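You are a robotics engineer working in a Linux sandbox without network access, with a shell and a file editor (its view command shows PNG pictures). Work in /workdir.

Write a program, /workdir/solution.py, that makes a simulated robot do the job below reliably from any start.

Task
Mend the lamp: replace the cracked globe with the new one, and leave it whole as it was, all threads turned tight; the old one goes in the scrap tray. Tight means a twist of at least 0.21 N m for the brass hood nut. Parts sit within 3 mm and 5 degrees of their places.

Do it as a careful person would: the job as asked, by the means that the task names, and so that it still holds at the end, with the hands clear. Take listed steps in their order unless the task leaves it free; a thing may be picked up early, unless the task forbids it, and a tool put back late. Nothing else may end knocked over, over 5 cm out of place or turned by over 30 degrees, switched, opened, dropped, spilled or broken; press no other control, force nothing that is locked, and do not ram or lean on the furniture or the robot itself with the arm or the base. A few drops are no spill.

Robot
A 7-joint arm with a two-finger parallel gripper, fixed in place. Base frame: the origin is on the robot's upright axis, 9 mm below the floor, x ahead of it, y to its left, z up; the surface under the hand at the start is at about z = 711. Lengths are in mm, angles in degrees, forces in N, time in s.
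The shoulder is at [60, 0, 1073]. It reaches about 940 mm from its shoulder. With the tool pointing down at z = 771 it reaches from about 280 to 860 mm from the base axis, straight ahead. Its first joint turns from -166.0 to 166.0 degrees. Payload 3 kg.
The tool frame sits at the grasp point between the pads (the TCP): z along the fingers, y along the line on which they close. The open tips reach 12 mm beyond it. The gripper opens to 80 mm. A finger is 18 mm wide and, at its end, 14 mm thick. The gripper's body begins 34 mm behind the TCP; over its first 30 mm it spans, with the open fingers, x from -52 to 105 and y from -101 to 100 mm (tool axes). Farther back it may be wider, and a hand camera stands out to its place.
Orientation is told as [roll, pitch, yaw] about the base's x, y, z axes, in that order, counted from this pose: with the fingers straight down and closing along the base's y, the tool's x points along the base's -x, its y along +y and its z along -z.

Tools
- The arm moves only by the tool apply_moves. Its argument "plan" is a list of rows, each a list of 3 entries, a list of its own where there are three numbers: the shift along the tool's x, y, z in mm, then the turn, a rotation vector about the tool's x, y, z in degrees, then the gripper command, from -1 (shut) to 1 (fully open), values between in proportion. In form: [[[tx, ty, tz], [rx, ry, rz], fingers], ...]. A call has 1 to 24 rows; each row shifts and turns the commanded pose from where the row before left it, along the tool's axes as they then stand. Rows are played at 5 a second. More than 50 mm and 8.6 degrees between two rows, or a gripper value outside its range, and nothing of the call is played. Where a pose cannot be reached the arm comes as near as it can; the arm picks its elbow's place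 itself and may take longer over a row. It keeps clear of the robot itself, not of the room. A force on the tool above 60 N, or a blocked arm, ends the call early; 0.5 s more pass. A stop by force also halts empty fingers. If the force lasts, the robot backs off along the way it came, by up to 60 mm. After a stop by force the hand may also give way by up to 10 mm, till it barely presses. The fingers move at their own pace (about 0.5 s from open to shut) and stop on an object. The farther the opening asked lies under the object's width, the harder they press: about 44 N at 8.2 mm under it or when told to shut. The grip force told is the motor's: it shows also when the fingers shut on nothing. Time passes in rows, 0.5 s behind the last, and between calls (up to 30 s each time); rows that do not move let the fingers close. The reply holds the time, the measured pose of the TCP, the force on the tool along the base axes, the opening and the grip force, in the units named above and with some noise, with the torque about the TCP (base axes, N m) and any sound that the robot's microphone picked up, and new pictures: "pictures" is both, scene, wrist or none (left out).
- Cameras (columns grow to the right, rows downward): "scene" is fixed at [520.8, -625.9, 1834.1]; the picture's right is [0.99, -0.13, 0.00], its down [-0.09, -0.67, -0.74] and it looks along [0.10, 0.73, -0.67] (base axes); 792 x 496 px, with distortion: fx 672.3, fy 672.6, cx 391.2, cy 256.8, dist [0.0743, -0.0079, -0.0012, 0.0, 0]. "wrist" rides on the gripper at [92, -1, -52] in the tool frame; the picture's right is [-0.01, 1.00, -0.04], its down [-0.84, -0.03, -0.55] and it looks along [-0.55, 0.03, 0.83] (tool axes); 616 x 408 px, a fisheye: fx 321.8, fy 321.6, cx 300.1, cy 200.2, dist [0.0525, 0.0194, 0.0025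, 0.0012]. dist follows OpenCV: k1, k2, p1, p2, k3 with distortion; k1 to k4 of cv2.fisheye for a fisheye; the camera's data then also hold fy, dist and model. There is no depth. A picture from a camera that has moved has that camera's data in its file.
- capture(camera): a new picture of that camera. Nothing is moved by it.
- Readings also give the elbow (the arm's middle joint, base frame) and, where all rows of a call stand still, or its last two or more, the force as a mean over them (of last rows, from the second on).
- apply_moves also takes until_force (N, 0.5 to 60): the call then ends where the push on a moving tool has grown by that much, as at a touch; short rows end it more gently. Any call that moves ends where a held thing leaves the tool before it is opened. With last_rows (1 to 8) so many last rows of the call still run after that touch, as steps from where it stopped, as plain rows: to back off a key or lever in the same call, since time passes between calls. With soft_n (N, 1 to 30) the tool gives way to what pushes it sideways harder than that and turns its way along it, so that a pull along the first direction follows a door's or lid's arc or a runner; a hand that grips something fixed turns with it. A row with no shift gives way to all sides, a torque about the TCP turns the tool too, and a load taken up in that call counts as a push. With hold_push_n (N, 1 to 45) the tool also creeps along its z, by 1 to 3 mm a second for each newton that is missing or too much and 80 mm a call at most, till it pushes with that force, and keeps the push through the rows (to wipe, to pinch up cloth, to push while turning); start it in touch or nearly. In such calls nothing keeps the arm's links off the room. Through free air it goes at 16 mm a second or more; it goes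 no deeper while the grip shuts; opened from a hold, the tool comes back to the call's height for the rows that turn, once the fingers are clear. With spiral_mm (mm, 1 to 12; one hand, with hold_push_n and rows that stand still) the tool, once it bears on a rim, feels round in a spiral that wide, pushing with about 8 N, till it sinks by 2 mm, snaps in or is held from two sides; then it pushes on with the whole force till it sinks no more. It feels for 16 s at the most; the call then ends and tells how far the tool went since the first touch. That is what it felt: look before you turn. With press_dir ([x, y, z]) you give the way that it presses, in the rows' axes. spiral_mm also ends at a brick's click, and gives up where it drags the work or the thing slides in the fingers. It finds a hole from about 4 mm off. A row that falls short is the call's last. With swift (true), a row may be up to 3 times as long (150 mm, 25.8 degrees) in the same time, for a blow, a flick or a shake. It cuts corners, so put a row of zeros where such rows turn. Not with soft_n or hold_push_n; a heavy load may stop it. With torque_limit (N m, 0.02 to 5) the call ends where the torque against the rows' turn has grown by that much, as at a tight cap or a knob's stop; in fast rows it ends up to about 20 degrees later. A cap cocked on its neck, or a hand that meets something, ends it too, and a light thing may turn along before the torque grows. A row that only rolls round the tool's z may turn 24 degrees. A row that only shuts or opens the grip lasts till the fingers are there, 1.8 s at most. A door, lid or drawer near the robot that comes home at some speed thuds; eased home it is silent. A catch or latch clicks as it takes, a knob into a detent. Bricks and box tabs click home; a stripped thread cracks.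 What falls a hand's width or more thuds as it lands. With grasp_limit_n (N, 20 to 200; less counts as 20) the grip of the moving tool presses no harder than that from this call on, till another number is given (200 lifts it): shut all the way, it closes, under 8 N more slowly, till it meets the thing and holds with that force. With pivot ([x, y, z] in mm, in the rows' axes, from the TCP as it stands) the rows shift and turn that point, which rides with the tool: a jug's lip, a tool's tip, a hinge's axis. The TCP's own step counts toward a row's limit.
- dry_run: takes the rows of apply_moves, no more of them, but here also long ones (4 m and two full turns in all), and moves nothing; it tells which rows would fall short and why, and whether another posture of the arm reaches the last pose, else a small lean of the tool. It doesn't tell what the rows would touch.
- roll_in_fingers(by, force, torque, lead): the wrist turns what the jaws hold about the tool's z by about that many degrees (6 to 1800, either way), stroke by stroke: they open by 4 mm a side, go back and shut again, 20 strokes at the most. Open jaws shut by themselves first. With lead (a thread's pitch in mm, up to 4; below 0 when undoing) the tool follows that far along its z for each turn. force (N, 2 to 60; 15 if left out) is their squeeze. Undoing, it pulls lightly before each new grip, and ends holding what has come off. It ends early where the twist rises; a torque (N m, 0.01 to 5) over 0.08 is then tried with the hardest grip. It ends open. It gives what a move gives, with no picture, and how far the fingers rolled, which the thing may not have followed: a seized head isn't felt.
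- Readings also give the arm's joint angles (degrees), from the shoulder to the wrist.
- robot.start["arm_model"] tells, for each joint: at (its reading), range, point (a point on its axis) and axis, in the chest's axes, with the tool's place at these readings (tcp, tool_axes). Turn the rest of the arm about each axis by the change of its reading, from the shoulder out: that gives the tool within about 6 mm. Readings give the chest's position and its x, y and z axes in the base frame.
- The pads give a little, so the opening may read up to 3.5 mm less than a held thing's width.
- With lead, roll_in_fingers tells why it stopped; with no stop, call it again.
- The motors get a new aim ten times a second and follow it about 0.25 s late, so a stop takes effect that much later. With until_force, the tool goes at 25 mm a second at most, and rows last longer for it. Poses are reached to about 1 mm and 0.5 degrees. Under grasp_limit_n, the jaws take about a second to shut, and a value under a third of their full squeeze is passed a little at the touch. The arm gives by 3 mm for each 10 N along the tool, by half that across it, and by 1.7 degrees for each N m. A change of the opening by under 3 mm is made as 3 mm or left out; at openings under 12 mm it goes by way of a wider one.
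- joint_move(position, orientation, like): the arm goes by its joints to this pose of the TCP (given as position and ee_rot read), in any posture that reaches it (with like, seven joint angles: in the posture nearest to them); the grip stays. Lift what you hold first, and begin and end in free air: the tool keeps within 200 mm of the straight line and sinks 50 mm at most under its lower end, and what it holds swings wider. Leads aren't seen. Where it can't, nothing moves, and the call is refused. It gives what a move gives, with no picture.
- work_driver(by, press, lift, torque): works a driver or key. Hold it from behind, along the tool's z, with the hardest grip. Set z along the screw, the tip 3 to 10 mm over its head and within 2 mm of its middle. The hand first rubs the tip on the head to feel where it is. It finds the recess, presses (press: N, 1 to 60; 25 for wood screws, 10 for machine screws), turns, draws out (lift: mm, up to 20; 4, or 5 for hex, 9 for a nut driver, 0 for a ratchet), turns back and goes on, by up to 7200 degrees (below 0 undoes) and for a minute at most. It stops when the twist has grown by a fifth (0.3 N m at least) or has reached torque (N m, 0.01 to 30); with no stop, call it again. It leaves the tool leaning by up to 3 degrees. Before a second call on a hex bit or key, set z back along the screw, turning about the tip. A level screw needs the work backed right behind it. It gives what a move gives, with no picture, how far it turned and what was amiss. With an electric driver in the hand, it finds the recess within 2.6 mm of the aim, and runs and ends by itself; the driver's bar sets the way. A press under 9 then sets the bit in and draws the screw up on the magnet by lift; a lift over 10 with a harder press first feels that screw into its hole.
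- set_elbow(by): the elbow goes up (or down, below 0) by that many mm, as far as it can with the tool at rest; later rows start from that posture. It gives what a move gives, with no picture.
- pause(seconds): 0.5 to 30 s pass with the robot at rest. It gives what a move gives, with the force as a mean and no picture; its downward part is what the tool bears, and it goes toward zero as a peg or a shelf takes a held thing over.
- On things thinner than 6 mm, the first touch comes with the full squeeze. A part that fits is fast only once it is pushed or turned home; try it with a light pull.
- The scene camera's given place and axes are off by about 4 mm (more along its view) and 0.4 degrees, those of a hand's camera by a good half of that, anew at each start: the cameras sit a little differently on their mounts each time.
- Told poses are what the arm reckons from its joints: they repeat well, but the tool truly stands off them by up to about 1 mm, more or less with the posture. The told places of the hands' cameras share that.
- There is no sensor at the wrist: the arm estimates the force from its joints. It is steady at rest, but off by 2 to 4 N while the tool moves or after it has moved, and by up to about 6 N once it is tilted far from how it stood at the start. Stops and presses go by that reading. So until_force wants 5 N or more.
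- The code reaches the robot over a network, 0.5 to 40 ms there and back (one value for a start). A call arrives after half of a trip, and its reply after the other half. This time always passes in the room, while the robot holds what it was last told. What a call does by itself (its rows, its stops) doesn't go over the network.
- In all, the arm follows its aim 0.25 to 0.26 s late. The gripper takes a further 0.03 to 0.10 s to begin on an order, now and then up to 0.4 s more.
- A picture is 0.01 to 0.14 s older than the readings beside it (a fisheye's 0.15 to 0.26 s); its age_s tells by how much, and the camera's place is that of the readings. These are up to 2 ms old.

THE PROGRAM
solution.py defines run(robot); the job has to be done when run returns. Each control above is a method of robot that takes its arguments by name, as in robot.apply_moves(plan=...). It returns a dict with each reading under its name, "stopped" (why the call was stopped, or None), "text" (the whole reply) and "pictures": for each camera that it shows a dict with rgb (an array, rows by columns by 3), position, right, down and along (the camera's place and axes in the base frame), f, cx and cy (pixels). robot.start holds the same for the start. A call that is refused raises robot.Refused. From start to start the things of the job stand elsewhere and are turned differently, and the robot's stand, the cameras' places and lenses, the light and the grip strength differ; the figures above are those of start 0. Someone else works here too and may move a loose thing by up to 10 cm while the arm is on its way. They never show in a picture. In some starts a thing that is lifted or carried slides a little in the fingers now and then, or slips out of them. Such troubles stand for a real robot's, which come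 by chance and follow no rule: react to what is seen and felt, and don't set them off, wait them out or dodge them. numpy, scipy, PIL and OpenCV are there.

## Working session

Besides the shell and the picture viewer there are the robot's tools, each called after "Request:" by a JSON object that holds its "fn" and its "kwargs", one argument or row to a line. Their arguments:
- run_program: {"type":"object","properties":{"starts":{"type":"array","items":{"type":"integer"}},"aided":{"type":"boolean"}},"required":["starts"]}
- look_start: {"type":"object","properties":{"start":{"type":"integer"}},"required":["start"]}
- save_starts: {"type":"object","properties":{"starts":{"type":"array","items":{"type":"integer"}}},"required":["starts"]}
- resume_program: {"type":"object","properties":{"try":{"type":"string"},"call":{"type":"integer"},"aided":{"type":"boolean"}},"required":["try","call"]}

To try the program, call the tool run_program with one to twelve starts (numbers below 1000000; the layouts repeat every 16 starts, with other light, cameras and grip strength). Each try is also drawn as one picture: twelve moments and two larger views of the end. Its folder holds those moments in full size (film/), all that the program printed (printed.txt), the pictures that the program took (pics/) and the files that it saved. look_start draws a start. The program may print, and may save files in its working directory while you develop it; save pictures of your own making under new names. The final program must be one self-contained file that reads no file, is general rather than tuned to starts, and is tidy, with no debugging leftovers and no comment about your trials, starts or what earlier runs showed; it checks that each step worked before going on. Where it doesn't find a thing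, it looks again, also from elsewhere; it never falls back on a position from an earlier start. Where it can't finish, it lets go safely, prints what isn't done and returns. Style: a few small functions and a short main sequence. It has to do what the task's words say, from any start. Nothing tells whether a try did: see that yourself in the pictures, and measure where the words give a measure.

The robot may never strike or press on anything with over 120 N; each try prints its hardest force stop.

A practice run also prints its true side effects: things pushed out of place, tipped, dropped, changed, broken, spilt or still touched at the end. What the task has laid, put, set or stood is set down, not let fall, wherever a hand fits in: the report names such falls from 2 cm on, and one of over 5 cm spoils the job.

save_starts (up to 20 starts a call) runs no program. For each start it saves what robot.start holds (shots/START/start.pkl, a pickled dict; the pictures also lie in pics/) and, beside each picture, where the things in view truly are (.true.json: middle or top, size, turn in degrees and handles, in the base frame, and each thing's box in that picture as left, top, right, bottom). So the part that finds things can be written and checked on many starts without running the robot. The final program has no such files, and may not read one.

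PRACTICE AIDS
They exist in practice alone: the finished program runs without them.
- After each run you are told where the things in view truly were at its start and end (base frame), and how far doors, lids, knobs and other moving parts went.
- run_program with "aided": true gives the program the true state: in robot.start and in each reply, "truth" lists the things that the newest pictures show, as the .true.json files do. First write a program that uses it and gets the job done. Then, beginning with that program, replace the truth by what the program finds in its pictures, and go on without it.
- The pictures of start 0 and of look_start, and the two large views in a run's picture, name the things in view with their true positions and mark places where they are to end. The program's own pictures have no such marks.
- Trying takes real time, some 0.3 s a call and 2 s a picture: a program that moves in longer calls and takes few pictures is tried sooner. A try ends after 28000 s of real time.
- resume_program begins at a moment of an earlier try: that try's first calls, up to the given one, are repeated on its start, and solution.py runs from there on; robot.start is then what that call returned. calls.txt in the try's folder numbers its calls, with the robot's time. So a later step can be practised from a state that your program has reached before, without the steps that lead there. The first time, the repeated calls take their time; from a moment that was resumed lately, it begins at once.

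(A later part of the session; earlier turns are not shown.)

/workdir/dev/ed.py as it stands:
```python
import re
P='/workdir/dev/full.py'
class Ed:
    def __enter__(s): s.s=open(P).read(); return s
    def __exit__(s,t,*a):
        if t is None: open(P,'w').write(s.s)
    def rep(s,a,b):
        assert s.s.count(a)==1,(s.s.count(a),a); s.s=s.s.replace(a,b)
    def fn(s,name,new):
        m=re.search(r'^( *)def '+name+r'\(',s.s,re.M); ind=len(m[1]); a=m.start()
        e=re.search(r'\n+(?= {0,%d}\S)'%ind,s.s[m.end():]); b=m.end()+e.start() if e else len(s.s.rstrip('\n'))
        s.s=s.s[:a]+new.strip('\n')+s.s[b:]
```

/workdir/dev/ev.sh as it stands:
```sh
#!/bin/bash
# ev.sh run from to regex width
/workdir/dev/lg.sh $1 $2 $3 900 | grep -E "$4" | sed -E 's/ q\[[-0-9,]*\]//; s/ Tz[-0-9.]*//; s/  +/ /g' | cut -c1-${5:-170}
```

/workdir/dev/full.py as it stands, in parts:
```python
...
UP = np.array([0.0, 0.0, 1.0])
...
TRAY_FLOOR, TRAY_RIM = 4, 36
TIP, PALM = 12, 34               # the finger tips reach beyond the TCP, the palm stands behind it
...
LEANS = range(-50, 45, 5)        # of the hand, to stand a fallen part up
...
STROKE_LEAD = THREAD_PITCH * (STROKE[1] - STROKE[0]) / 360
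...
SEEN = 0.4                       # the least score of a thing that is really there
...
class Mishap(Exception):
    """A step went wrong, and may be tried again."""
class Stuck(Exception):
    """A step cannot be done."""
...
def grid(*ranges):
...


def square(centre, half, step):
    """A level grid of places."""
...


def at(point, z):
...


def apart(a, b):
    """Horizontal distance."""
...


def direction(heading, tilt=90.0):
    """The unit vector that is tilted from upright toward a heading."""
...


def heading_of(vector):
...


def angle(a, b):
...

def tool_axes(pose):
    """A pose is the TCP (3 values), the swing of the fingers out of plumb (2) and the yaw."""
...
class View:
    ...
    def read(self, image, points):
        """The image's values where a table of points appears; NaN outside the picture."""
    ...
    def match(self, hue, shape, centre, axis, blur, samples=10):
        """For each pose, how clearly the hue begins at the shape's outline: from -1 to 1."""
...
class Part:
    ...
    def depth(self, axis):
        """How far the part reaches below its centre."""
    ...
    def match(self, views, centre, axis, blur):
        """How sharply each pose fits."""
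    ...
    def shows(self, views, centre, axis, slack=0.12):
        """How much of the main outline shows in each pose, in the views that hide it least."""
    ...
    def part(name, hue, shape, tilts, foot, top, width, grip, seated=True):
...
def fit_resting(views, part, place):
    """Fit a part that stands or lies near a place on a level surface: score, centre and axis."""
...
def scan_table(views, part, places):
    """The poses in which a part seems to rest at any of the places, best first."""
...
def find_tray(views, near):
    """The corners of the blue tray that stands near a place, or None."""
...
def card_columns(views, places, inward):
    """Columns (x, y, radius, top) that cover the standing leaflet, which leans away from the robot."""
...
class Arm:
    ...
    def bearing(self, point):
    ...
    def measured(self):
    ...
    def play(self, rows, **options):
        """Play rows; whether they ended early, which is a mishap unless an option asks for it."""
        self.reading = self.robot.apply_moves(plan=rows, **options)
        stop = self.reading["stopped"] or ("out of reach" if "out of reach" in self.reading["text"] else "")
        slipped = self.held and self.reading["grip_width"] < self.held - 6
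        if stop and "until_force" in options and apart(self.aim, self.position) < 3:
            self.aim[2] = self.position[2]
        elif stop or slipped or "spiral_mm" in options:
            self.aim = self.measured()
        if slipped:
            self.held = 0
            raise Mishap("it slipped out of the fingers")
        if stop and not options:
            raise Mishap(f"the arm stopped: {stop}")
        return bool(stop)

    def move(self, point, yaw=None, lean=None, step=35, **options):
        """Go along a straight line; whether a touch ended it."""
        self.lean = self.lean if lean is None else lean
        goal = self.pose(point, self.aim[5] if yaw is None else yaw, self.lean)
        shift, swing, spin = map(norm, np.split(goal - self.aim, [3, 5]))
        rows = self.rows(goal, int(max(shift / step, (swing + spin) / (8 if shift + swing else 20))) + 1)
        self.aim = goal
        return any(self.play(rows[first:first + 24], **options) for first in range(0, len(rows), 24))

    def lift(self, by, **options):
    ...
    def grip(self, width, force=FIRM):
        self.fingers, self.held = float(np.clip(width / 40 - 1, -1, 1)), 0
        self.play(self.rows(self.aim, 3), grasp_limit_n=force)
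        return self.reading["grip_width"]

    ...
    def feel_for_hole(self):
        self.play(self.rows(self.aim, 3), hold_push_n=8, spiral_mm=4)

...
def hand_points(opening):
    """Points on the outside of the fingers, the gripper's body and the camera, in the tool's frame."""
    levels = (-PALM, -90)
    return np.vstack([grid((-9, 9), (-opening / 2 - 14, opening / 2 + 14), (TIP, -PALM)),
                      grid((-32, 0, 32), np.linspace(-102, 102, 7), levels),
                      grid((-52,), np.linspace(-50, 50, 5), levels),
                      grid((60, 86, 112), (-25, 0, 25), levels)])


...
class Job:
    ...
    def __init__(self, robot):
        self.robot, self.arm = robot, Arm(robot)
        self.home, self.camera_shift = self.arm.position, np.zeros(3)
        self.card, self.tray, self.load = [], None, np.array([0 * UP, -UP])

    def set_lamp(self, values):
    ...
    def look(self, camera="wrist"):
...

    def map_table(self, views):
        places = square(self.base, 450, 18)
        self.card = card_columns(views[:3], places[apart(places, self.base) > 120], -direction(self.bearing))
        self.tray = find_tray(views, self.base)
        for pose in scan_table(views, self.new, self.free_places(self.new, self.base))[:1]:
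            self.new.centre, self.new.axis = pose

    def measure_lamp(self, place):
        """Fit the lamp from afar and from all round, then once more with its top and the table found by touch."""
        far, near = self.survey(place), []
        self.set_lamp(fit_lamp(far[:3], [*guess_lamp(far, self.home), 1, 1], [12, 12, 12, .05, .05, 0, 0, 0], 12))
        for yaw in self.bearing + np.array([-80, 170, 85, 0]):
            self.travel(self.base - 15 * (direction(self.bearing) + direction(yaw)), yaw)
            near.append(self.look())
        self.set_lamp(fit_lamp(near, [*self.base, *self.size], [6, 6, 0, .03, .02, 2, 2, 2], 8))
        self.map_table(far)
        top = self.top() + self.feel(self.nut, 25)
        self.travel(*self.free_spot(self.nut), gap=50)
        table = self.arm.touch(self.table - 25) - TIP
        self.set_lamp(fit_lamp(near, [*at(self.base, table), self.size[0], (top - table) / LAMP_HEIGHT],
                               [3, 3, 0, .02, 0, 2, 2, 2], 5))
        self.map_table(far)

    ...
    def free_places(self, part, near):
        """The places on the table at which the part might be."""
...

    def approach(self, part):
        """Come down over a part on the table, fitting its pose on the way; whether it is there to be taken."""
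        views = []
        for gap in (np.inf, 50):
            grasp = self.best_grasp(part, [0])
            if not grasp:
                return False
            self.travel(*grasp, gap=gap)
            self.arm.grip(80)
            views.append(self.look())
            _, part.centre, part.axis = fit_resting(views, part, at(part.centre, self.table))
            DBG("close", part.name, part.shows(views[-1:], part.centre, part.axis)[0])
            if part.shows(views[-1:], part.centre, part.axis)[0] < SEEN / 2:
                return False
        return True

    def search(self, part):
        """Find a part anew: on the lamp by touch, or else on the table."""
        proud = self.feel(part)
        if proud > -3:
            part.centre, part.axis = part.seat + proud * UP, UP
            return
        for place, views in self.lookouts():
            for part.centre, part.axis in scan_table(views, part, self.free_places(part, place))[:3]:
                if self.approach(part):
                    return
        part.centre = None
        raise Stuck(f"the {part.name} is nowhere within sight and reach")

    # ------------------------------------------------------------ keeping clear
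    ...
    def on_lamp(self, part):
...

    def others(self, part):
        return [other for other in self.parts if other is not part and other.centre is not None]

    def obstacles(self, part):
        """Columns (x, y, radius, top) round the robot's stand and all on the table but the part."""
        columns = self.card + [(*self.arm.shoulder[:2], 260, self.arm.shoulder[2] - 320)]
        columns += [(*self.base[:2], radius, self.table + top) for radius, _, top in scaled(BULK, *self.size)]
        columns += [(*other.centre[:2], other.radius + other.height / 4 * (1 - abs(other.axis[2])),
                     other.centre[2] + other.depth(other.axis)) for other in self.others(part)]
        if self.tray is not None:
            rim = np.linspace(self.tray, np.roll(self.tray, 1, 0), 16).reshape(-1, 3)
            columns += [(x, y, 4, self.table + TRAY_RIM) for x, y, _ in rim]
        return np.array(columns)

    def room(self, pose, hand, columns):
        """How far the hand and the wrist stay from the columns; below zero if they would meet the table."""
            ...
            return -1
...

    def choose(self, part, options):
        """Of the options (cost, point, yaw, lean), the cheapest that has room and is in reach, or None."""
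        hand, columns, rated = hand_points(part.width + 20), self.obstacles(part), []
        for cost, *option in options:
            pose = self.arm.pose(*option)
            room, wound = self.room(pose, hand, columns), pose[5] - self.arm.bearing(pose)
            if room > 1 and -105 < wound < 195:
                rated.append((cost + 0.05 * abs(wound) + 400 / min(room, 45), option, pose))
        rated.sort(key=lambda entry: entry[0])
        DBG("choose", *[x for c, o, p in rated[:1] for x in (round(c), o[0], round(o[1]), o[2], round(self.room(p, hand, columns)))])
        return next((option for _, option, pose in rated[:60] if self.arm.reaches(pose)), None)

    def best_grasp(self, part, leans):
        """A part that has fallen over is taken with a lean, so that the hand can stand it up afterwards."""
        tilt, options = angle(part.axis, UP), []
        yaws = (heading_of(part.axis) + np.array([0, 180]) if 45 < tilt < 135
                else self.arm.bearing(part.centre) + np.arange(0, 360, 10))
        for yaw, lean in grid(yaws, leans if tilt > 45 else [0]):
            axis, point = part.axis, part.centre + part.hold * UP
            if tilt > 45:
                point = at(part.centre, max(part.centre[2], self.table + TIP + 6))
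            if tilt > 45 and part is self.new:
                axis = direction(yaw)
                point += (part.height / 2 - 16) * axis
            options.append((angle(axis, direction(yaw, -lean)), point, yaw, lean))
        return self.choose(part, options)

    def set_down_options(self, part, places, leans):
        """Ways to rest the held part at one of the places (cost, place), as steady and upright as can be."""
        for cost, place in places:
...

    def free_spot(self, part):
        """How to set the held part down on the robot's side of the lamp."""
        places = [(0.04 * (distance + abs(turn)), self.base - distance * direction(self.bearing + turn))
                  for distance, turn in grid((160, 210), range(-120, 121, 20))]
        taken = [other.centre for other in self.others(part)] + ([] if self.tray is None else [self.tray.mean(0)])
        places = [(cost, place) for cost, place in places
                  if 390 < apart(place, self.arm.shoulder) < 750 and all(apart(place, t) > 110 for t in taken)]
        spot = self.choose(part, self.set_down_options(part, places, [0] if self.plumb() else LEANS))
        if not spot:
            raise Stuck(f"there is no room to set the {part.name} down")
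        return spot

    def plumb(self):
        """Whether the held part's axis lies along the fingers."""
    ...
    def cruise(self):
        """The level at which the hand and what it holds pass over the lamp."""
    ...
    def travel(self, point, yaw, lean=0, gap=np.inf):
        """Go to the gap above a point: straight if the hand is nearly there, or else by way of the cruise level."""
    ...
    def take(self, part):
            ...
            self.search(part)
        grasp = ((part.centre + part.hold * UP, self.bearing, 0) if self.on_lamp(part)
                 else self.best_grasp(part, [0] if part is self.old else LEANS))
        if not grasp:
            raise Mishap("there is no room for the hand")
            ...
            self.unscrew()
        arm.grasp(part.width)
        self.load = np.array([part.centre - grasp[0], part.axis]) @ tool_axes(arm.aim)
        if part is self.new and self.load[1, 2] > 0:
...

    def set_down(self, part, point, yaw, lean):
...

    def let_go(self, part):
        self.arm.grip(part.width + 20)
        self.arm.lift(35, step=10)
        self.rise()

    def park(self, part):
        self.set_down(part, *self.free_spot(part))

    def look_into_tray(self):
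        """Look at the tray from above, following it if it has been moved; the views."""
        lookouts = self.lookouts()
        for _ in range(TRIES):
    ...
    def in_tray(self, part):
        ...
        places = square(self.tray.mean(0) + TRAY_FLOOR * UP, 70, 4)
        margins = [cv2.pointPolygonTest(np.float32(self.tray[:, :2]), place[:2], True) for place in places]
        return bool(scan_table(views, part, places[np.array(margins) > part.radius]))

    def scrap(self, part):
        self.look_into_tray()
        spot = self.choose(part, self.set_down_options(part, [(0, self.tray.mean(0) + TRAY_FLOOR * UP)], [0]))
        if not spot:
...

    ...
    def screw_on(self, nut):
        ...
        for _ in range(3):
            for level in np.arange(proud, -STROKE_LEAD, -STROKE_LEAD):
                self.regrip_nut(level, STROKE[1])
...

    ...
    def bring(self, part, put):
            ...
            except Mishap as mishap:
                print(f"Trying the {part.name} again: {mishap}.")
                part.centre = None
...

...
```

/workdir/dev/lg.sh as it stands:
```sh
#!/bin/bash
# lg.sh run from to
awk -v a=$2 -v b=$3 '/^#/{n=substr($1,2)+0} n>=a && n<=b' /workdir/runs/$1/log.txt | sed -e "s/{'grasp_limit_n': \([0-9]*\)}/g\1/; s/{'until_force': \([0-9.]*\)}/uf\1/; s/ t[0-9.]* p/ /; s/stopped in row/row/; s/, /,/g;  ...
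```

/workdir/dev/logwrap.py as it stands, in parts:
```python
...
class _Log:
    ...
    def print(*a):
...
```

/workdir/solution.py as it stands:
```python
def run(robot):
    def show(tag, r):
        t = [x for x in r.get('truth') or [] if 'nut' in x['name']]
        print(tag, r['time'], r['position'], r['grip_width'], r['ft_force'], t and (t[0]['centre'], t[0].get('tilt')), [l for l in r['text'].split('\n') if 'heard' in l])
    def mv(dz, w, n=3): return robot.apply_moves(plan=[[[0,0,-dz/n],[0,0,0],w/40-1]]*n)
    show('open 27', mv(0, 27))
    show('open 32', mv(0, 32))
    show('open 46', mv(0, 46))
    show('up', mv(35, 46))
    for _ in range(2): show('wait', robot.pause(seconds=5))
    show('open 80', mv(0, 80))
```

View /workdir/pics/z.png

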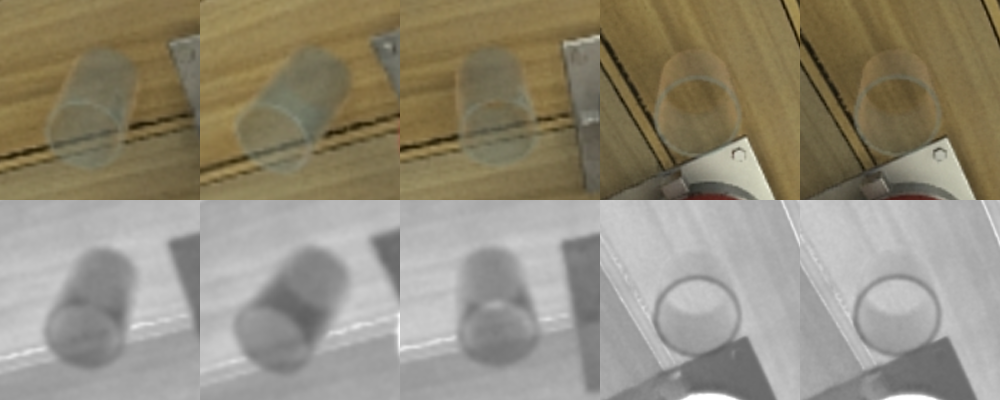

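```bash
cd /workdir/runs && for r in */; do r=${r%/}; [ -f $r/log.txt ] || continue; grep -H "left the tool" $r/log.txt | sed -E 's#/log.txt:##; s/ t[0-9.]* p/ /; s/ q\[.*//; s/F\[[^]]*\] Tz[-0-9.]*//; s/, /,/g; s/stopped in //; s/the held thing left the tool//' | cut -c1-220; done; ls -d 00[5-9]* 01[0-7]* | wc -l
```

```text
007_start10#65 move  [538.7,634.4,964.1] [0.2,-8.2,53.2]  w27.5/0.1 ['heard: thud','row 16: '] |cracked globe ([538,635,823],47,0)
007_start5#71 move  [341.1,737.4,955.6] [0.0,0.0,69.1]  w42.6/0.1 ['row 1: '] |cracked globe ([359,759,866],-44,64) |scrap tray ([342,737,839],-71,0)
008_start2#51 park>travel>move  [495.4,-24.3,939.6] [0.2,-0.1,-3.4]  w14.7/0.1 ['heard: thud','row 5: '] |lamp hood ([506,-36,695],-83,0)
008_start5#105 move  [797.6,317.2,1122.0] [-0.2,49.6,-156.9]  w40.6/0.1 ['heard: thud','row 6: '] |new globe ([825,309,849],-168,91)
009_start3#25 move  [697.9,204.1,824.4] [0.2,0.0,107.2]  w0.0/46.1 ['row 4: ']
012_start11#68 grip {'grasp_limit_n': 200} [529.7,577.2,887.4] [0.1,0.9,-20.3]  w0.0/42.8 ['row 3: ']
012_start8#78 stroke {'torque_limit': 0.45} [384.4,375.0,894.4] [0.1,0.1,10.4]  w0.0/26.0 ['stops so far: 2,the hardest at 62 N','row 21: ']
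012_start8#97 stroke {'torque_limit': 0.45} [384.0,376.3,892.6] [0.0,-0.1,45.6]  w0.0/12.5 ['stops so far: 2,the hardest at 62 N','row 17: ']
012_start8#106 stroke {'torque_limit': 0.45} [384.2,376.0,892.0] [0.2,-0.2,60.1]  w0.0/25.2 ['stops so far: 2,the hardest at 62 N','row 15: ']
012_start8#115 stroke {'torque_limit': 0.45} [387.3,375.0,891.3] [-0.6,-0.4,42.0]  w0.0/26.0 ['stops so far: 2,the hardest at 62 N','row 18: ']
014_start10#296 take>lift  [578.3,512.2,775.1] [-0.1,-0.1,104.6]  w19.5/0.1 ['row 6: '] |new globe ([580,514,713],-87,0)
017_start104#150 discard>take>lift  [383.7,376.2,925.9] [0.1,0.0,49.1]  w25.2/0.0 ['row 15: '] |cracked globe ([384,376,806],-23,0)
017_start104#202 <lambda>>take>lift  [475.6,526.9,804.3] [0.1,0.0,101.7]  w25.2/0.1 ['row 15: '] |new globe ([563,535,672],-84,90)
017_start105#268 <lambda>>take>lift  [468.4,360.3,769.8] [0.1,-0.2,41.4]  w5.8/0.0 ['row 8: '] |brass hood nut ([492,398,730],-175,90)
017_start116#222 lower_onto_lamp>travel>rise  [577.1,213.9,851.6] [-0.1,0.0,22.4]  w9.5/0.1 ['row 1: '] |lamp hood ([579,214,769],-60,0)
51
```

```bash
cd /workdir/dev && cp full.py full_v017.py && cat > e1.py <<'EOF'
from ed import Ed
with Ed() as e:
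    e.fn('rows','''
    def rows(self, count, *goals):
        """Rows that lead through the goals, so many to each."""
        legs = np.linspace([self.aim, *goals[:-1]], goals, count + 1, axis=1)
        poses, rows = np.vstack([self.aim, *legs[:, 1:]]), []
        for last, pose in zip(poses, poses[1:]):
            back = tool_axes(last).T
            turn = Rotation.from_matrix(back @ tool_axes(pose)).as_rotvec(degrees=True)
            rows.append([*np.round([back @ (pose - last)[:3], turn], 5).tolist(), self.fingers])
        return rows
''')
    e.fn('reaches','''
    def reaches(self, *poses):
        return "fall short" not in self.robot.dry_run(plan=self.rows(8, *poses))["text"]
''')
    e.rep("rows = self.rows(goal, int(max(shift / step, (swing + spin) / (8 if shift + swing else 20))) + 1)",
          "rows = self.rows(int(max(shift / step, (swing + spin) / (8 if shift + swing else 20))) + 1, goal)")
    e.rep("self.play(self.rows(self.aim, 3), grasp_limit_n=force)","self.play(self.rows(3, self.aim), grasp_limit_n=force)")
    e.rep("self.play(self.rows(self.aim, 3), hold_push_n=8","self.play(self.rows(3, self.aim), hold_push_n=8")
    e.fn('grasp','''
    def grasp(self, least, most):
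        found = self.grip(least - 25)
        if not least - 6 < found < most + 4:
            raise Mishap("the fingers missed it")
        self.held = found
''')
    e.rep('''    """Points on the outside of the fingers, the gripper's body and the camera, in the tool's frame."""
    levels = (-PALM, -90)
    return np.vstack([grid((-9, 9), (-opening / 2 - 14, opening / 2 + 14), (TIP, -PALM)),''',
'''    """Points on the fingers and between them, on the gripper's body and on the camera, in the tool's frame."""
    levels = (-PALM, -90)
    return np.vstack([grid((-9, 9), np.linspace(-1, 1, 9) * (opening / 2 + 14), (TIP,)),''')
    e.rep('''        self.card, self.tray, self.load = [], None, np.array([0 * UP, -UP])
''','''        self.card, self.tray = [], None
        self.carried, self.load = None, np.array([0 * UP, -UP])  # its centre and axis in the tool's frame
        self.failed = []  # the hand's poses at mishaps
''')
    e.fn('map_table','''
    def map_table(self, views):
        self.tray, places = find_tray(views, self.base), square(self.base, 450, 18)
        places = places[(apart(places, self.base) > 120) & (self.inside_tray(places) < -30)]
        self.card = card_columns(views[:3], places, -direction(self.bearing))
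        for pose in scan_table(views, self.new, self.hiding_places(self.new, self.base))[:1]:
            self.new.centre, self.new.axis = pose
''')
    e.fn('free_places','''
    def hiding_places(self, part, near):
        """The places on the table at which the part might be. The tray's blue would pass for the new globe's."""
        places = square(near, 440, 4 + part.radius / 7)
        places = places[(apart(places, self.base) < 620) & (apart(places, self.arm.shoulder) < 950)]
        places = self.clear_of_others(part, places, part.radius - 14)
        return places[self.inside_tray(places) < 0] if part is self.new else places

    def sight(self, part, views):
        """Look again at a part on the table; whether it shows, in which case its pose is fitted anew."""
        self.arm.grip(80)
        view = self.look()
        _, centre, axis = fit_resting(views + [view], part, at(part.centre, self.table))
        DBG("close", part.name, part.shows([view], centre, axis)[0])
        if part.shows([view], centre, axis)[0] < SEEN / 2:
            return False
        views.append(view)
        part.centre, part.axis = centre, axis
        return True
''')
    e.fn('approach','''
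    def approach(self, part):
        """Come down over a part on the table, sighting it on the way; whether it is there to be taken."""
        views = []
        for back, gap in ((70, np.inf), (0, 50)):
            grasp = self.best_grasp(part, [0]) or self.best_grasp(part, LEANS)
            if not grasp:
                return False
            point, yaw, lean = grasp
            self.travel(point - back * direction(yaw), yaw, 0 if back else lean, gap)
            seen = self.sight(part, views)
        return seen
''')
    e.rep('''    def others(self, part):
        return [other for other in self.parts if other is not part and other.centre is not None]

''','''    def inside_tray(self, places):
        """How far each place lies inside the tray's rim."""
        if self.tray is None:
            return np.full(len(places), -np.inf)
        return np.array([cv2.pointPolygonTest(np.float32(self.tray[:, :2]), place[:2], True) for place in places])

''')
    e.rep('''                     other.centre[2] + other.depth(other.axis)) for other in self.others(part)]''',
'''                     other.centre[2] + other.depth(other.axis))
                    for other in self.parts if other is not part and other.centre is not None]''')
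    e.rep('''    def room(self, pose, hand, columns):''','''    def clear_of_others(self, part, places, margin):
        for column in self.obstacles(part):
            places = places[apart(places, column) > column[2] + margin]
        return places

    def room(self, pose, hand, columns):''')
    e.fn('choose','''
    def choose(self, part, options):
        """Of the options (cost, point, yaw, leans), the cheapest that has room and is in reach, or None."""
        arm, hand, columns, rated = self.arm, hand_points(part.width + 20), self.obstacles(part), []
        for cost, point, yaw, *leans in options:
            poses = [arm.pose(point, yaw, lean) for lean in leans]
            room = min(self.room(pose, hand, columns) for pose in poses)
            wound = poses[0][5] - arm.bearing(point)
            cost += 40 * sum(np.all(abs(failed - poses[0]) < (25, 25, 45, 8, 8, 25)) for failed in self.failed)
            if room > 1 and -105 < wound < 195:
                rated.append((cost + 0.05 * abs(wound) + 400 / min(room, 45), (point, yaw, leans[0]), poses))
        for cost, (point, yaw, lean), poses in sorted(rated, key=lambda entry: entry[0])[:200]:
            if arm.reaches(arm.pose(at(point, self.cruise()), yaw, lean), *poses):
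                DBG("choose", round(cost), point, round(yaw), lean, len(poses), round(self.room(poses[0], hand, columns)))
                return point, yaw, lean
        DBG("choose nothing of", len(rated))
        return None
''')
    e.fn('best_grasp','''
    def best_grasp(self, part, leans):
        """A part that has fallen over is taken with a lean, so that the hand can stand it up afterwards."""
        lying, options = abs(part.axis[2]) < 0.5, []
        for turn, lean in grid(range(0, 360, 10), leans):
            yaw, axis, point = heading_of(part.axis) + turn, part.axis, part.centre + (not lying) * part.hold * UP
            askew = lying * abs((turn + 90) % 180 - 90)
            if lying or lean:
                point[2] = max(point[2] + 3 * (not lying), self.table + TIP + 6)
            if lying and part is self.new:
                axis = axis * np.sign(axis @ direction(yaw))
                point += (part.height / 2 - 16) * axis * (not askew)
            if askew <= 20 or part is self.nut:
                cost = 200 + askew + abs(lean) if askew else angle(axis, direction(yaw, -lean))
                options.append((cost + 60 * (cost > 1), point, yaw, lean))
        return self.choose(part, options)
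''')
    e.fn('set_down_options','''
    def set_down_options(self, part, place, cost=0.0):
        """Ways to rest the held part at a place: upright, or else with room to take it again with a lean."""
        for yaw, lean in grid(self.arm.bearing(place) + np.arange(-90, 181, 30), [0] if self.plumb() else LEANS):
            offset, axis = self.load @ tool_axes(self.arm.pose(place, yaw, lean)).T
            point, tilt = place + part.depth(axis) * UP - offset, angle(axis, UP)
            point[2] = max(point[2], place[2] + TIP + 5)
            unsteady = abs(tilt - 90 * round(tilt / 90))
            if unsteady < 28 and tilt < 45:
                yield cost + 3 * unsteady, point, yaw, lean
            elif unsteady < 28:
                yield cost + 3 * unsteady + tilt + 60, point, yaw, lean, -45
                yield cost + 3 * unsteady + tilt + 160, point, yaw, lean
''')
    e.fn('free_spot','''
    def free_spot(self, part):
        """How to set the held part down, best on the robot's side of the lamp."""
        distance, turn = grid((160, 210, 260), range(-140, 141, 20)).T
        places = self.clear_of_others(part, self.base - distance[:, None] * direction(self.bearing + turn), 70)
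        best = self.base - 120 * direction(self.bearing)
        spot = self.choose(part, [option for place in places if 390 < apart(place, self.arm.shoulder) < 750
                                  for option in self.set_down_options(part, place, 0.04 * apart(place, best))])
        if not spot:
            raise Stuck(f"there is no room to set the {part.name} down")
        return spot
''')
    e.rep("self.free_places(part, place))[:3]","self.hiding_places(part, place))[:3]")
    e.rep('''        grasp = ((part.centre + part.hold * UP, self.bearing, 0) if self.on_lamp(part)
                 else self.best_grasp(part, [0] if part is self.old else LEANS))
''','''        grasp = (part.centre + part.hold * UP, self.bearing, 0) if self.on_lamp(part) else self.best_grasp(part, LEANS)
''')
    e.rep("        arm.grasp(part.width)\n","        arm.grasp(part.width if abs(part.axis[2]) > 0.5 else min(part.width, part.height), part.width)\n")
    e.fn('let_go','''
    def let_go(self, part):
        self.arm.grip(part.width + 20)
        self.arm.lift(50, step=10)
''')
    e.fn('park','''
    def park(self, part):
        self.set_down(part, *self.free_spot(part))
        if self.plumb() and not self.sight(part, []):
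            raise Mishap("it does not show where it was set down")
''')
    e.rep('''        margins = [cv2.pointPolygonTest(np.float32(self.tray[:, :2]), place[:2], True) for place in places]
        return bool(scan_table(views, part, places[np.array(margins) > part.radius]))''',
'''        return bool(scan_table(views, part, places[self.inside_tray(places) > part.radius]))''')
    e.rep("self.set_down_options(part, [(0, self.tray.mean(0) + TRAY_FLOOR * UP)], [0]))","self.set_down_options(part, self.tray.mean(0) + TRAY_FLOOR * UP))")
    e.rep("for level in np.arange(proud, -STROKE_LEAD, -STROKE_LEAD):","for level in np.arange(proud, -2 * STROKE_LEAD, -STROKE_LEAD):")
    e.rep('''                part.centre = None
                if not self.arm.held:''','''                part.centre = None
                self.failed.append(self.arm.measured())
                if not self.arm.held:''')
EOF
python3 e1.py && grep -n "def take" -A24 full.py
```

```text
682:    def take(self, part):
683-        arm = self.arm
684-        if part.centre is None or not (self.on_lamp(part) or self.approach(part)):
685-            self.search(part)
686-        grasp = (part.centre + part.hold * UP, self.bearing, 0) if self.on_lamp(part) else self.best_grasp(part, LEANS)
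687-        if not grasp:
688-            raise Mishap("there is no room for the hand")
689-        self.travel(*grasp, gap=50)
690-        arm.grip(part.width + 20)
691-        if arm.move(*grasp, step=5, until_force=12) and arm.position[2] > grasp[0][2] + 8:
692-            raise Mishap("the fingers met something on their way down")
693-        if part is self.nut and self.on_lamp(part):
694-            self.unscrew()
695-        arm.grasp(part.width if abs(part.axis[2]) > 0.5 else min(part.width, part.height), part.width)
696-        self.load = np.array([part.centre - grasp[0], part.axis]) @ tool_axes(arm.aim)
697-        if part is self.new and self.load[1, 2] > 0:
698-            self.load[1] *= -1  # a globe may stand on either end
699-        self.carried, part.centre = part, None
700-        arm.lift(part.height + 25, step=6)
701-
702-    def set_down(self, part, point, yaw, lean):
703-        self.travel(point, yaw, lean, gap=85)
704-        if not -10 < self.arm.touch(point[2] - 10) - point[2] < 22:
705-            self.tray = None
706-            raise Mishap("it did not come to rest where it should")
```

```bash
cd /workdir/dev && cat > e2.py <<'EOF'
from ed import Ed
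with Ed() as e:
    e.rep('''                cost = 200 + askew + abs(lean) if askew else angle(axis, direction(yaw, -lean))
                options.append((cost + 60 * (cost > 1), point, yaw, lean))''',
'''                cost = abs(lean) if askew or part is self.old else angle(axis, direction(yaw, -lean))
                options.append((cost + 60 * (cost > 1) + askew + 250 * (askew > 0), point, yaw, lean))''')
EOF
python3 e2.py
cat > hook_drop.py <<'EOF'

_S = {}
def _hook(log, name, kw, st):
    if 'rng' not in _S: _S.update(rng=np.random.default_rng(int(abs(sum(log.start['position'])) * 10)), done=set(), left=None)
    if name != 'apply_moves' or 'bring' not in st: return
    fr, arm, key = _sys._getframe(2), None, None
    while fr:
        if fr.f_code.co_name == 'play': arm = fr.f_locals['self']
        if fr.f_code.co_name == 'bring': key = (fr.f_locals['part'].name, fr.f_locals['put'].__name__)
        fr = fr.f_back
    if not arm.held: _S['left'] = None; return
    lifting = 'lift' in st and 'take' in st
    if lifting and key not in _S['done']:
        _S['done'].add(key)
        if _S['rng'].random() < 0.7: _S['left'] = int(_S['rng'].integers(4, 28))
    if _S['left'] is None or not (lifting or 'travel' in st): return
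    plan = kw['plan']
    if _S['left'] > len(plan): _S['left'] -= len(plan); return
    k, f, z = max(1, _S['left']), plan[0][2], [0, 0, 0]
    _S['left'] = None
    o = min(1, (arm.held + 9) / 40 - 1)
    rest = [[r[0], r[1], o] for r in plan[k:k + 2]]
    log._r.apply_moves(plan=(plan[:k] + rest + [[z, z, o]] * 2)[:24]); log._r.apply_moves(plan=[[z, z, o]] * 2); log.n += 2
    log.lines.append(f'   FORCED drop {key}')
    kw['plan'] = [[z, z, f]] * 3
EOF
cat full.py logwrap.py hook_drop.py > ../solution.py; python3 -c "import sys; sys.path.insert(0,'..'); import solution"
cat > sum.py <<'EOF'
"""sum.py RUNPREFIX: one line per run from the aided log"""
import sys,re,glob,ast,numpy as np
for f in sorted(glob.glob(f'/workdir/runs/{sys.argv[1]}_*/log.txt')):
    s=open(f).read(); first={}; last={}
    for k,v in re.findall(r'\|([a-z ]+) (\(\[.*?\))',s):
        v=ast.literal_eval(v); first.setdefault(k,v); last[k]=v
    d=lambda a,b:np.abs(np.subtract(last[a][0],first[b][0])).max()
    ok=max(d('new globe','cracked globe'),d('lamp hood','lamp hood'),d('brass hood nut','brass hood nut'))<=2
    msgs=[m.replace('Trying the ','').replace(' again','').replace('it slipped out of the fingers','slip') for m in re.findall(r'>> (.*)',s)]
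    print(f.split('/')[3],'OK ' if ok else 'BAD',[m[:75] for m in msgs if 'mended' not in m][:14])
EOF
```

```text
(no output)
```

Request:
{"fn": "run_program", "kwargs": {
  "starts": [115,127,104,105,113,100,101,102,106,108,110,111],
  "aided": true
}}

```text
start 115: the program ran to its end; ended at 613 s after 435 calls; force stops 0; side effects: mend globe was dropped, not set down; picture: runs/019_start115/film.png
truly, at the start (base frame, mm): new globe middle [716.0, 210.0, 745.0], turned 83.0 degrees; lamp hood middle [667.0, 341.0, 919.0], turned -48.0 degrees; brass hood nut middle [667.0, 341.0, 942.0], turned -48.0 degrees; cracked globe middle [667.0, 341.0, 874.0], turned -48.0 degrees; scrap tray top [420.0, 595.0, 712.0], turned -33.0 degrees
truly, at the end (base frame, mm): new globe middle [721.0, 210.0, 745.0], turned 83.0 degrees; lamp hood middle [442.0, 202.0, 731.0], turned -41.0 degrees; cracked globe middle [424.0, 599.0, 749.0], turned -20.0 degrees; scrap tray top [420.0, 595.0, 712.0], turned -33.0 degrees
['Trying the hood again: it slipped out of the fingers. #141', 'Trying the cracked globe again: it slipped out of the fingers. #199', 'Trying the new globe again: it slipped out of the fingers. #289', 'Stopped, because the new globe is nowhere within sight and reach. Not done: fit the new globe, put the hood back, screw the nut tight. #433'] real 499

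start 127: the program ran to its end; ended at 525 s after 403 calls; force stops 0; side effects: none; picture: runs/019_start127/film.png
truly, at the start (base frame, mm): new globe middle [756.0, 265.0, 709.0], turned -14.0 degrees; lamp hood middle [685.0, 370.0, 880.0], turned -48.0 degrees; brass hood nut middle [685.0, 370.0, 902.0], turned -48.0 degrees; cracked globe middle [685.0, 370.0, 835.0], turned -48.0 degrees; scrap tray top [413.0, 465.0, 676.0], turned -57.0 degrees
truly, at the end (base frame, mm): new globe middle [828.0, 306.0, 697.0], turned -60.0 degrees; lamp hood middle [462.0, 238.0, 685.0], turned -47.0 degrees; brass hood nut middle [547.0, 288.0, 681.0], turned -141.0 degrees; cracked globe middle [415.0, 468.0, 713.0], turned -27.0 degrees; scrap tray top [413.0, 465.0, 676.0], turned -57.0 degrees
['Trying the nut again: it slipped out of the fingers. #126', 'Trying the hood again: it slipped out of the fingers. #169', 'Trying the cracked globe again: it slipped out of the fingers. #244', 'Trying the new globe again: it slipped out of the fingers. #299', 'Stopped, because the new globe is nowhere within sight and reach. Not done: fit the new globe, put the hood back, screw the nut tight. #401'] real 479

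start 104: the program ran to its end; ended at 854 s after 613 calls; force stops 0; side effects: none; picture: runs/019_start104/film.png
truly, at the start (base frame, mm): new globe middle [476.0, 528.0, 683.0], turned -24.0 degrees; lamp hood middle [384.0, 376.0, 849.0], turned -44.0 degrees; brass hood nut middle [384.0, 376.0, 871.0], turned -44.0 degrees; cracked globe middle [384.0, 376.0, 806.0], turned -44.0 degrees; scrap tray top [302.0, 611.0, 651.0], turned -73.0 degrees
truly, at the end (base frame, mm): new globe middle [384.0, 376.0, 806.0], turned -145.0 degrees; lamp hood middle [384.0, 376.0, 849.0], turned -47.0 degrees; brass hood nut middle [384.0, 376.0, 871.0], turned 90.0 degrees; cracked globe middle [304.0, 616.0, 687.0], turned -26.0 degrees; scrap tray top [303.0, 613.0, 651.0], turned -73.0 degrees
['Trying the cracked globe again: it slipped out of the fingers. #158', 'Trying the new globe again: it slipped out of the fingers. #213', 'Trying the new globe again: it slipped out of the fingers. #317', 'Trying the hood again: it slipped out of the fingers. #391', 'Trying the nut again: it slipped out of the fingers. #473', 'The lamp is mended, and the cracked globe is in the scrap tray. #611'] real 750

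start 105: the program ran to its end; ended at 523 s after 384 calls; force stops 0; side effects: mend globe on the floor; picture: runs/019_start105/film.png
truly, at the start (base frame, mm): new globe middle [669.0, 350.0, 755.0], turned -166.0 degrees; lamp hood middle [588.0, 468.0, 930.0], turned -42.0 degrees; brass hood nut middle [588.0, 468.0, 953.0], turned -42.0 degrees; cracked globe middle [588.0, 468.0, 884.0], turned -42.0 degrees; scrap tray top [478.0, 688.0, 721.0], turned -28.0 degrees
truly, at the end (base frame, mm): new globe middle [1738.0, -126.0, 33.0], turned 31.0 degrees; lamp hood middle [392.0, 296.0, 730.0], turned -38.0 degrees; brass hood nut middle [468.0, 363.0, 726.0], turned 105.0 degrees; cracked globe middle [479.0, 686.0, 759.0], turned -21.0 degrees; scrap tray top [478.0, 688.0, 721.0], turned -28.0 degrees
['Trying the nut again: it slipped out of the fingers. #135', 'Trying the cracked globe again: it slipped out of the fingers. #242', 'Trying the new globe again: it slipped out of the fingers. #299', 'Stopped, because the new globe is nowhere within sight and reach. Not done: fit the new globe, put the hood back, screw the nut tight. #382'] real 463

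start 113: the program ran to its end; ended at 275 s after 206 calls; force stops 0; side effects: mend nut was dropped, not set down; picture: runs/019_start113/film.png
truly, at the start (base frame, mm): new globe middle [620.0, 170.0, 783.0], turned -15.0 degrees; lamp hood middle [630.0, 358.0, 939.0], turned -50.0 degrees; brass hood nut middle [630.0, 358.0, 960.0], turned -50.0 degrees; cracked globe middle [630.0, 358.0, 899.0], turned -50.0 degrees; scrap tray top [531.0, 660.0, 753.0], turned -18.0 degrees
truly, at the end (base frame, mm): new globe middle [620.0, 170.0, 783.0], turned -15.0 degrees; lamp hood middle [630.0, 358.0, 939.0], turned -50.0 degrees; brass hood nut middle [562.0, 315.0, 761.0], turned 33.0 degrees; cracked globe middle [630.0, 358.0, 899.0], turned -50.0 degrees; scrap tray top [531.0, 660.0, 753.0], turned -18.0 degrees
['Trying the nut again: it slipped out of the fingers. #121', 'Stopped, because the nut is nowhere within sight and reach. Not done: take off the nut, take off the hood, scrap the cracked globe, fit the new globe, put the hood back, screw the nut tight. #204'] real 256

start 100: the program ran to its end; ended at 773 s after 531 calls; force stops 0; side effects: none; picture: runs/019_start100/film.png
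truly, at the start (base frame, mm): new globe middle [755.0, 222.0, 793.0], turned 77.0 degrees; lamp hood middle [629.0, 418.0, 968.0], turned -50.0 degrees; brass hood nut middle [629.0, 418.0, 991.0], turned -50.0 degrees; cracked globe middle [629.0, 418.0, 923.0], turned -50.0 degrees; scrap tray top [434.0, 611.0, 759.0], turned -42.0 degrees
truly, at the end (base frame, mm): new globe middle [629.0, 417.0, 923.0], turned 163.0 degrees; lamp hood middle [629.0, 417.0, 968.0], turned -17.0 degrees; brass hood nut middle [629.0, 418.0, 991.0], turned -33.0 degrees; cracked globe middle [435.0, 611.0, 797.0], turned -24.0 degrees; scrap tray top [434.0, 611.0, 759.0], turned -42.0 degrees
['Trying the hood again: it slipped out of the fingers. #138', 'Trying the new globe again: it slipped out of the fingers. #213', 'Trying the hood again: it slipped out of the fingers. #353', 'The lamp is mended, and the cracked globe is in the scrap tray. #529'] real 677

start 101: the program ran to its end; ended at 824 s after 578 calls; force stops 0; side effects: none; picture: runs/019_start101/film.png
truly, at the start (base frame, mm): new globe middle [798.0, 318.0, 858.0], turned -117.0 degrees; lamp hood middle [609.0, 478.0, 1031.0], turned -39.0 degrees; brass hood nut middle [609.0, 478.0, 1054.0], turned -39.0 degrees; cracked globe middle [609.0, 478.0, 986.0], turned -39.0 degrees; scrap tray top [341.0, 737.0, 824.0], turned -71.0 degrees
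truly, at the end (base frame, mm): new globe middle [610.0, 478.0, 986.0], turned 180.0 degrees; lamp hood middle [609.0, 478.0, 1031.0], turned -38.0 degrees; brass hood nut middle [609.0, 478.0, 1054.0], turned 112.0 degrees; cracked globe middle [344.0, 742.0, 862.0], turned -11.0 degrees; scrap tray top [341.0, 737.0, 824.0], turned -71.0 degrees
['Trying the nut again: it slipped out of the fingers. #121', 'Trying the new globe again: it slipped out of the fingers. #240', 'Trying the hood again: it slipped out of the fingers. #346', 'Trying the nut again: it slipped out of the fingers. #437', 'The lamp is mended, and the cracked globe is in the scrap tray. #576'] real 704

start 102: the program ran to its end; ended at 269 s after 198 calls; force stops 0; side effects: mend nut was dropped, not set down; picture: runs/019_start102/film.png
truly, at the start (base frame, mm): new globe middle [755.0, 238.0, 688.0], turned 147.0 degrees; lamp hood middle [662.0, 340.0, 838.0], turned -57.0 degrees; brass hood nut middle [662.0, 340.0, 857.0], turned -57.0 degrees; cracked globe middle [662.0, 340.0, 799.0], turned -57.0 degrees; scrap tray top [478.0, 604.0, 659.0], turned -65.0 degrees
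truly, at the end (base frame, mm): new globe middle [755.0, 238.0, 688.0], turned 147.0 degrees; lamp hood middle [662.0, 340.0, 838.0], turned -56.0 degrees; brass hood nut middle [585.0, 296.0, 663.0], turned -135.0 degrees; cracked globe middle [662.0, 340.0, 799.0], turned -56.0 degrees; scrap tray top [478.0, 604.0, 659.0], turned -65.0 degrees
['Trying the nut again: it slipped out of the fingers. #114', 'Stopped, because the nut is nowhere within sight and reach. Not done: take off the nut, take off the hood, scrap the cracked globe, fit the new globe, put the hood back, screw the nut tight. #196'] real 265

start 106: the program ran to its end; ended at 922 s after 637 calls; force stops 1, the hardest at 61 N; side effects: mend globe old was dropped, not set down; picture: runs/019_start106/film.png
truly, at the start (base frame, mm): new globe middle [578.0, 514.0, 713.0], turned -90.0 degrees; lamp hood middle [538.0, 635.0, 862.0], turned -39.0 degrees; brass hood nut middle [538.0, 635.0, 882.0], turned -39.0 degrees; cracked globe middle [538.0, 635.0, 823.0], turned -39.0 degrees; scrap tray top [320.0, 723.0, 684.0], turned 12.0 degrees
truly, at the end (base frame, mm): new globe middle [539.0, 636.0, 823.0], turned -148.0 degrees; lamp hood middle [539.0, 635.0, 862.0], turned -52.0 degrees; brass hood nut middle [538.0, 635.0, 882.0], turned 93.0 degrees; cracked globe middle [418.0, 686.0, 702.0], turned 162.0 degrees; scrap tray top [319.0, 724.0, 684.0], turned 12.0 degrees
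['Trying the nut again: it slipped out of the fingers. #135', 'Trying the cracked globe again: it slipped out of the fingers. #218', 'Trying the new globe again: it slipped out of the fingers. #326', 'Trying the nut again: it slipped out of the fingers. #440', 'The lamp is mended, and the cracked globe is in the scrap tray. #635'] real 784

start 108: the program ran to its end; ended at 770 s after 562 calls; force stops 0; side effects: mend nut on the floor; picture: runs/019_start108/film.png
truly, at the start (base frame, mm): new globe middle [581.0, -158.0, 816.0], turned 88.0 degrees; lamp hood middle [713.0, -20.0, 999.0], turned -85.0 degrees; brass hood nut middle [713.0, -20.0, 1023.0], turned -85.0 degrees; cracked globe middle [713.0, -20.0, 952.0], turned -85.0 degrees; scrap tray top [695.0, 342.0, 781.0], turned -45.0 degrees
truly, at the end (base frame, mm): 
['Trying the nut again: it slipped out of the fingers. #122', 'Trying the cracked globe again: it slipped out of the fingers. #203', 'Trying the new globe again: it slipped out of the fingers. #293', 'Trying the hood again: it slipped out of the fingers. #404', 'Trying the nut again: it slipped out of the fingers. #478', 'Stopped, because the nut is nowhere within sight and reach. Not done: screw the nut tight. #560'] real 648

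start 110: the program ran to its end; ended at 413 s after 312 calls; force stops 0; side effects: mend nut on the floor; picture: runs/019_start110/film.png
truly, at the start (base frame, mm): new globe middle [319.0, -679.0, 837.0], turned 36.0 degrees; lamp hood middle [395.0, -557.0, 1012.0], turned -129.0 degrees; brass hood nut middle [395.0, -557.0, 1035.0], turned -129.0 degrees; cracked globe middle [395.0, -557.0, 966.0], turned -129.0 degrees; scrap tray top [595.0, -281.0, 803.0], turned -103.0 degrees
truly, at the end (base frame, mm): new globe middle [319.0, -679.0, 837.0], turned 36.0 degrees; lamp hood middle [395.0, -557.0, 1012.0], turned -129.0 degrees; cracked globe middle [395.0, -557.0, 966.0], turned -129.0 degrees; scrap tray top [596.0, -282.0, 803.0], turned -103.0 degrees
['Trying the nut again: it slipped out of the fingers. #142', 'Trying the nut again: the fingers met something on their way down. #227', 'Stopped, because the nut is nowhere within sight and reach. Not done: take off the nut, take off the hood, scrap the cracked globe, fit the new globe, put the hood back, screw the nut tight. #310'] real 391

start 111: the program ran to its end; ended at 1717 s after 1294 calls; force stops 0; side effects: mend nut on the floor; picture: runs/019_start111/film.png
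truly, at the start (base frame, mm): new globe middle [756.0, 266.0, 709.0], turned -14.0 degrees; lamp hood middle [685.0, 370.0, 880.0], turned -48.0 degrees; brass hood nut middle [685.0, 370.0, 902.0], turned -48.0 degrees; cracked globe middle [685.0, 370.0, 835.0], turned -48.0 degrees; scrap tray top [412.0, 465.0, 676.0], turned -57.0 degrees
truly, at the end (base frame, mm): new globe middle [685.0, 371.0, 835.0], turned -114.0 degrees; lamp hood middle [685.0, 371.0, 880.0], turned -62.0 degrees; cracked globe middle [390.0, 463.0, 700.0], turned 148.0 degrees; scrap tray top [395.0, 477.0, 676.0], turned -55.0 degrees
['Trying the nut again: the fingers met something on their way down. #1122', 'Trying the nut again: the fingers met something on their way down. #1162', 'Trying the nut again: the fingers met something on their way down. #1200', 'Trying the nut again: the fingers met something on their way down. #1250', 'Trying the nut again: the fingers missed it. #1291', 'Stopped, because the nut could not be put in its place. Not done: screw the nut tight. #1292'] real 1223
```

```bash
cd /workdir/dev && cat > drops.py <<'EOF'
"""drops.py PREFIX: where each dropped part came to rest"""
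import sys,re,glob,ast,numpy as np
N={'nut':'brass hood nut','hood':'lamp hood'}
for f in sorted(glob.glob(f'/workdir/runs/{sys.argv[1]}_*/log.txt')):
    Ls=open(f).read().split('\n'); base=np.array(re.findall(r'   lamp \[([^]]*)\]','\n'.join(Ls))[-1].split(),float)[:3]; out=[]
    for i,l in enumerate(Ls):
        m=re.match(r'>> Trying the (.*) again: it slipped',l)
        if not m: continue
        k=N.get(m[1],m[1]); p=np.array(ast.literal_eval(re.search(r' p(\[.*?\])',Ls[i-1])[1])); tr=[]
        for l2 in Ls[i-1:i+22]:
            if '>take ' in l2: break
            tr+=[ast.literal_eval(v) for v in re.findall(r'\|'+k+r' (\(\[.*?\))',l2)]
        if not tr: out.append(f'{m[1][:3]} ?'); continue
        c=np.array(tr[-1][0]); out.append(f"{m[1][:3]} r{np.hypot(*(p-base)[:2]):.0f}h{p[2]-base[2]:.0f}>r{np.hypot(*(c-base)[:2]):.0f}h{c[2]-base[2]:.0f}t{tr[-1][2]}n{len(tr)}")
    print(f.split('/')[3][9:],' | '.join(out))
EOF
python3 drops.py 019; ./ev.sh 019_start115 289 330 '>>|choose|fit |close|\|new globe' 150 | head -24;  ./ev.sh 019_start127 299 330 '>>|choose|fit |close|\|new globe' 150 | head -24
```

```text
100 hoo ? | new r232h344>r234h26t90n1 | hoo ?
101 nut r160h294>r152h9t0n1 | new r246h178>r259h28t90n1 | hoo r260h74>r268h13t0n1 | nut r114h293>r228h9t0n1
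102 nut r97h261>r89h8t0n1
104 cra r0h229>r2h159t0n3 | new r178h135>r139h25t90n1 | new r278h298>r188h36t0n2 | hoo r209h72>r209h13t0n1 | nut r165h283>r206h8t0n1
105 nut r133h296>r118h10t0n1 | cra r1h272>r1h168t0n2 | new r85h342>r1293h-683t90n3
106 nut r197h260>r185h7t0n1 | cra r95h292>r130h21t90n1 | new r128h131>r129h32t0n1 | nut r236h261>r222h10t86n1
108 nut r160h307>r142h9t0n1 | cra r1h248>r2h175t0n2 | new r133h356>r281h26t90n1 | hoo r163h307>r252h14t0n1 | nut ?
110 nut r88h299>r1739h-784t86n1
111 hoo r260h171>r258h13t0n1 | cra r191h335>r318h28t90n1 | new r121h306>r119h37t0n1 | hoo r66h289>r103h16t4n1 | nut r61h290>r1239h-661t86n1
113 nut r92h272>r81h12t85n1
115 hoo r130h293>r355h13t0n1 | cra r1h234>r2h166t0n2 | new r140h171>r141h37t0n1
127 nut r1h294>r1h235t0n1 | hoo r261h170>r266h12t0n1 | cra r2h261>r1h162t0n4 | new r126h175>r157h24t90n1
#289 <lambda>>take>lift [716.5,209.3,878.9] [-0.2,0.2,109.8] F[0.3,-0.3,-2.4] w28.1/0.1 |new globe ([721,210,745],83,0)
>> Trying the new globe again: it slipped out of the fingers. #289
#290 <lambda>>grip g200 [716.5,209.3,878.9] [-0.2,0.2,109.8] F[0.6,-0.1,-2.4] w73.9/0.0 
 fit new globe [724.43 207.77 745.81] [0. 0. 1.] [0.17 0.02 0.02 0.06 0.06] [0.81]
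 fit new globe [763.56 342.79 734.65] [-0.52 -0.86 0. ] [0.05 0.1 0.1 0.14 0.14] [0.12]
 fit new globe [721.67 439.27 734.65] [ 0.25 -0.97 0. ] [0. 0.06 0.07 0.07 0.1 ] [0.13]
 fit new globe [598.74 373.41 734.65] [-0.29 -0.96 0. ] [0.07 0.12 0.11 0.16 0.12] [0.06]
 fit new globe [682.9 276.77 734.65] [-0.97 -0.22 0. ] [0.09 0.11 0.1 0.11 0.14] [-0.04]
 choose 20 [724.43 207.77 784.43] 110 0.0 1 26
 fit new globe [706.28 233.07 734.65] [-0.69 0.72 0. ] [0.09 0.08 0.15 0.16 0.08] [0.24]
 close new globe 0.24
 choose nothing of 0
 choose 127 [721.45 217.26 734.65] 314 -50.0 1 17
 fit new globe [702.98 242.32 734.65] [-0.65 0.76 0. ] [-0.06 0. 0.03 0.03 -0. ] [0.12]
 close new globe -0.05
#299 <lambda>>take>lift [755.1,266.7,847.8] [0.1,-0.1,119.8] F[1.0,-0.4,-1.5] w24.7/0.1 |new globe ([828,306,697],-60,90)
>> Trying the new globe again: it slipped out of the fingers. #299
#300 <lambda>>grip g200 [755.1,266.7,847.8] [0.1,-0.1,119.8] F[1.0,-0.3,-1.8] w69.2/0.0 
 fit new globe [827.5 306.6 697.39] [0.88 0.48 0. ] [0.08 0.25 0.25 0.24 0.24] [0.89]
 fit new globe [695.06 299.06 697.39] [-0.84 0.54 0. ] [0.09 0.09 0.17 0.17 0.16] [0.22]
 fit new globe [786.61 377.74 697.39] [-0.64 -0.77 0. ] [0.04 0.1 0.07 0.15 0.15] [0.04]
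 fit new globe [625.69 386.86 697.39] [ 0.21 -0.98 0. ] [ 0.03 0.18 0.13 -0.08 0.18] [0.13]
 fit new globe [717.51 450.75 697.39] [ 0.96 -0.27 0. ] [0.08 0.09 0.07 0.09 0.09] [0.11]
 choose nothing of 0
 choose nothing of 1
```

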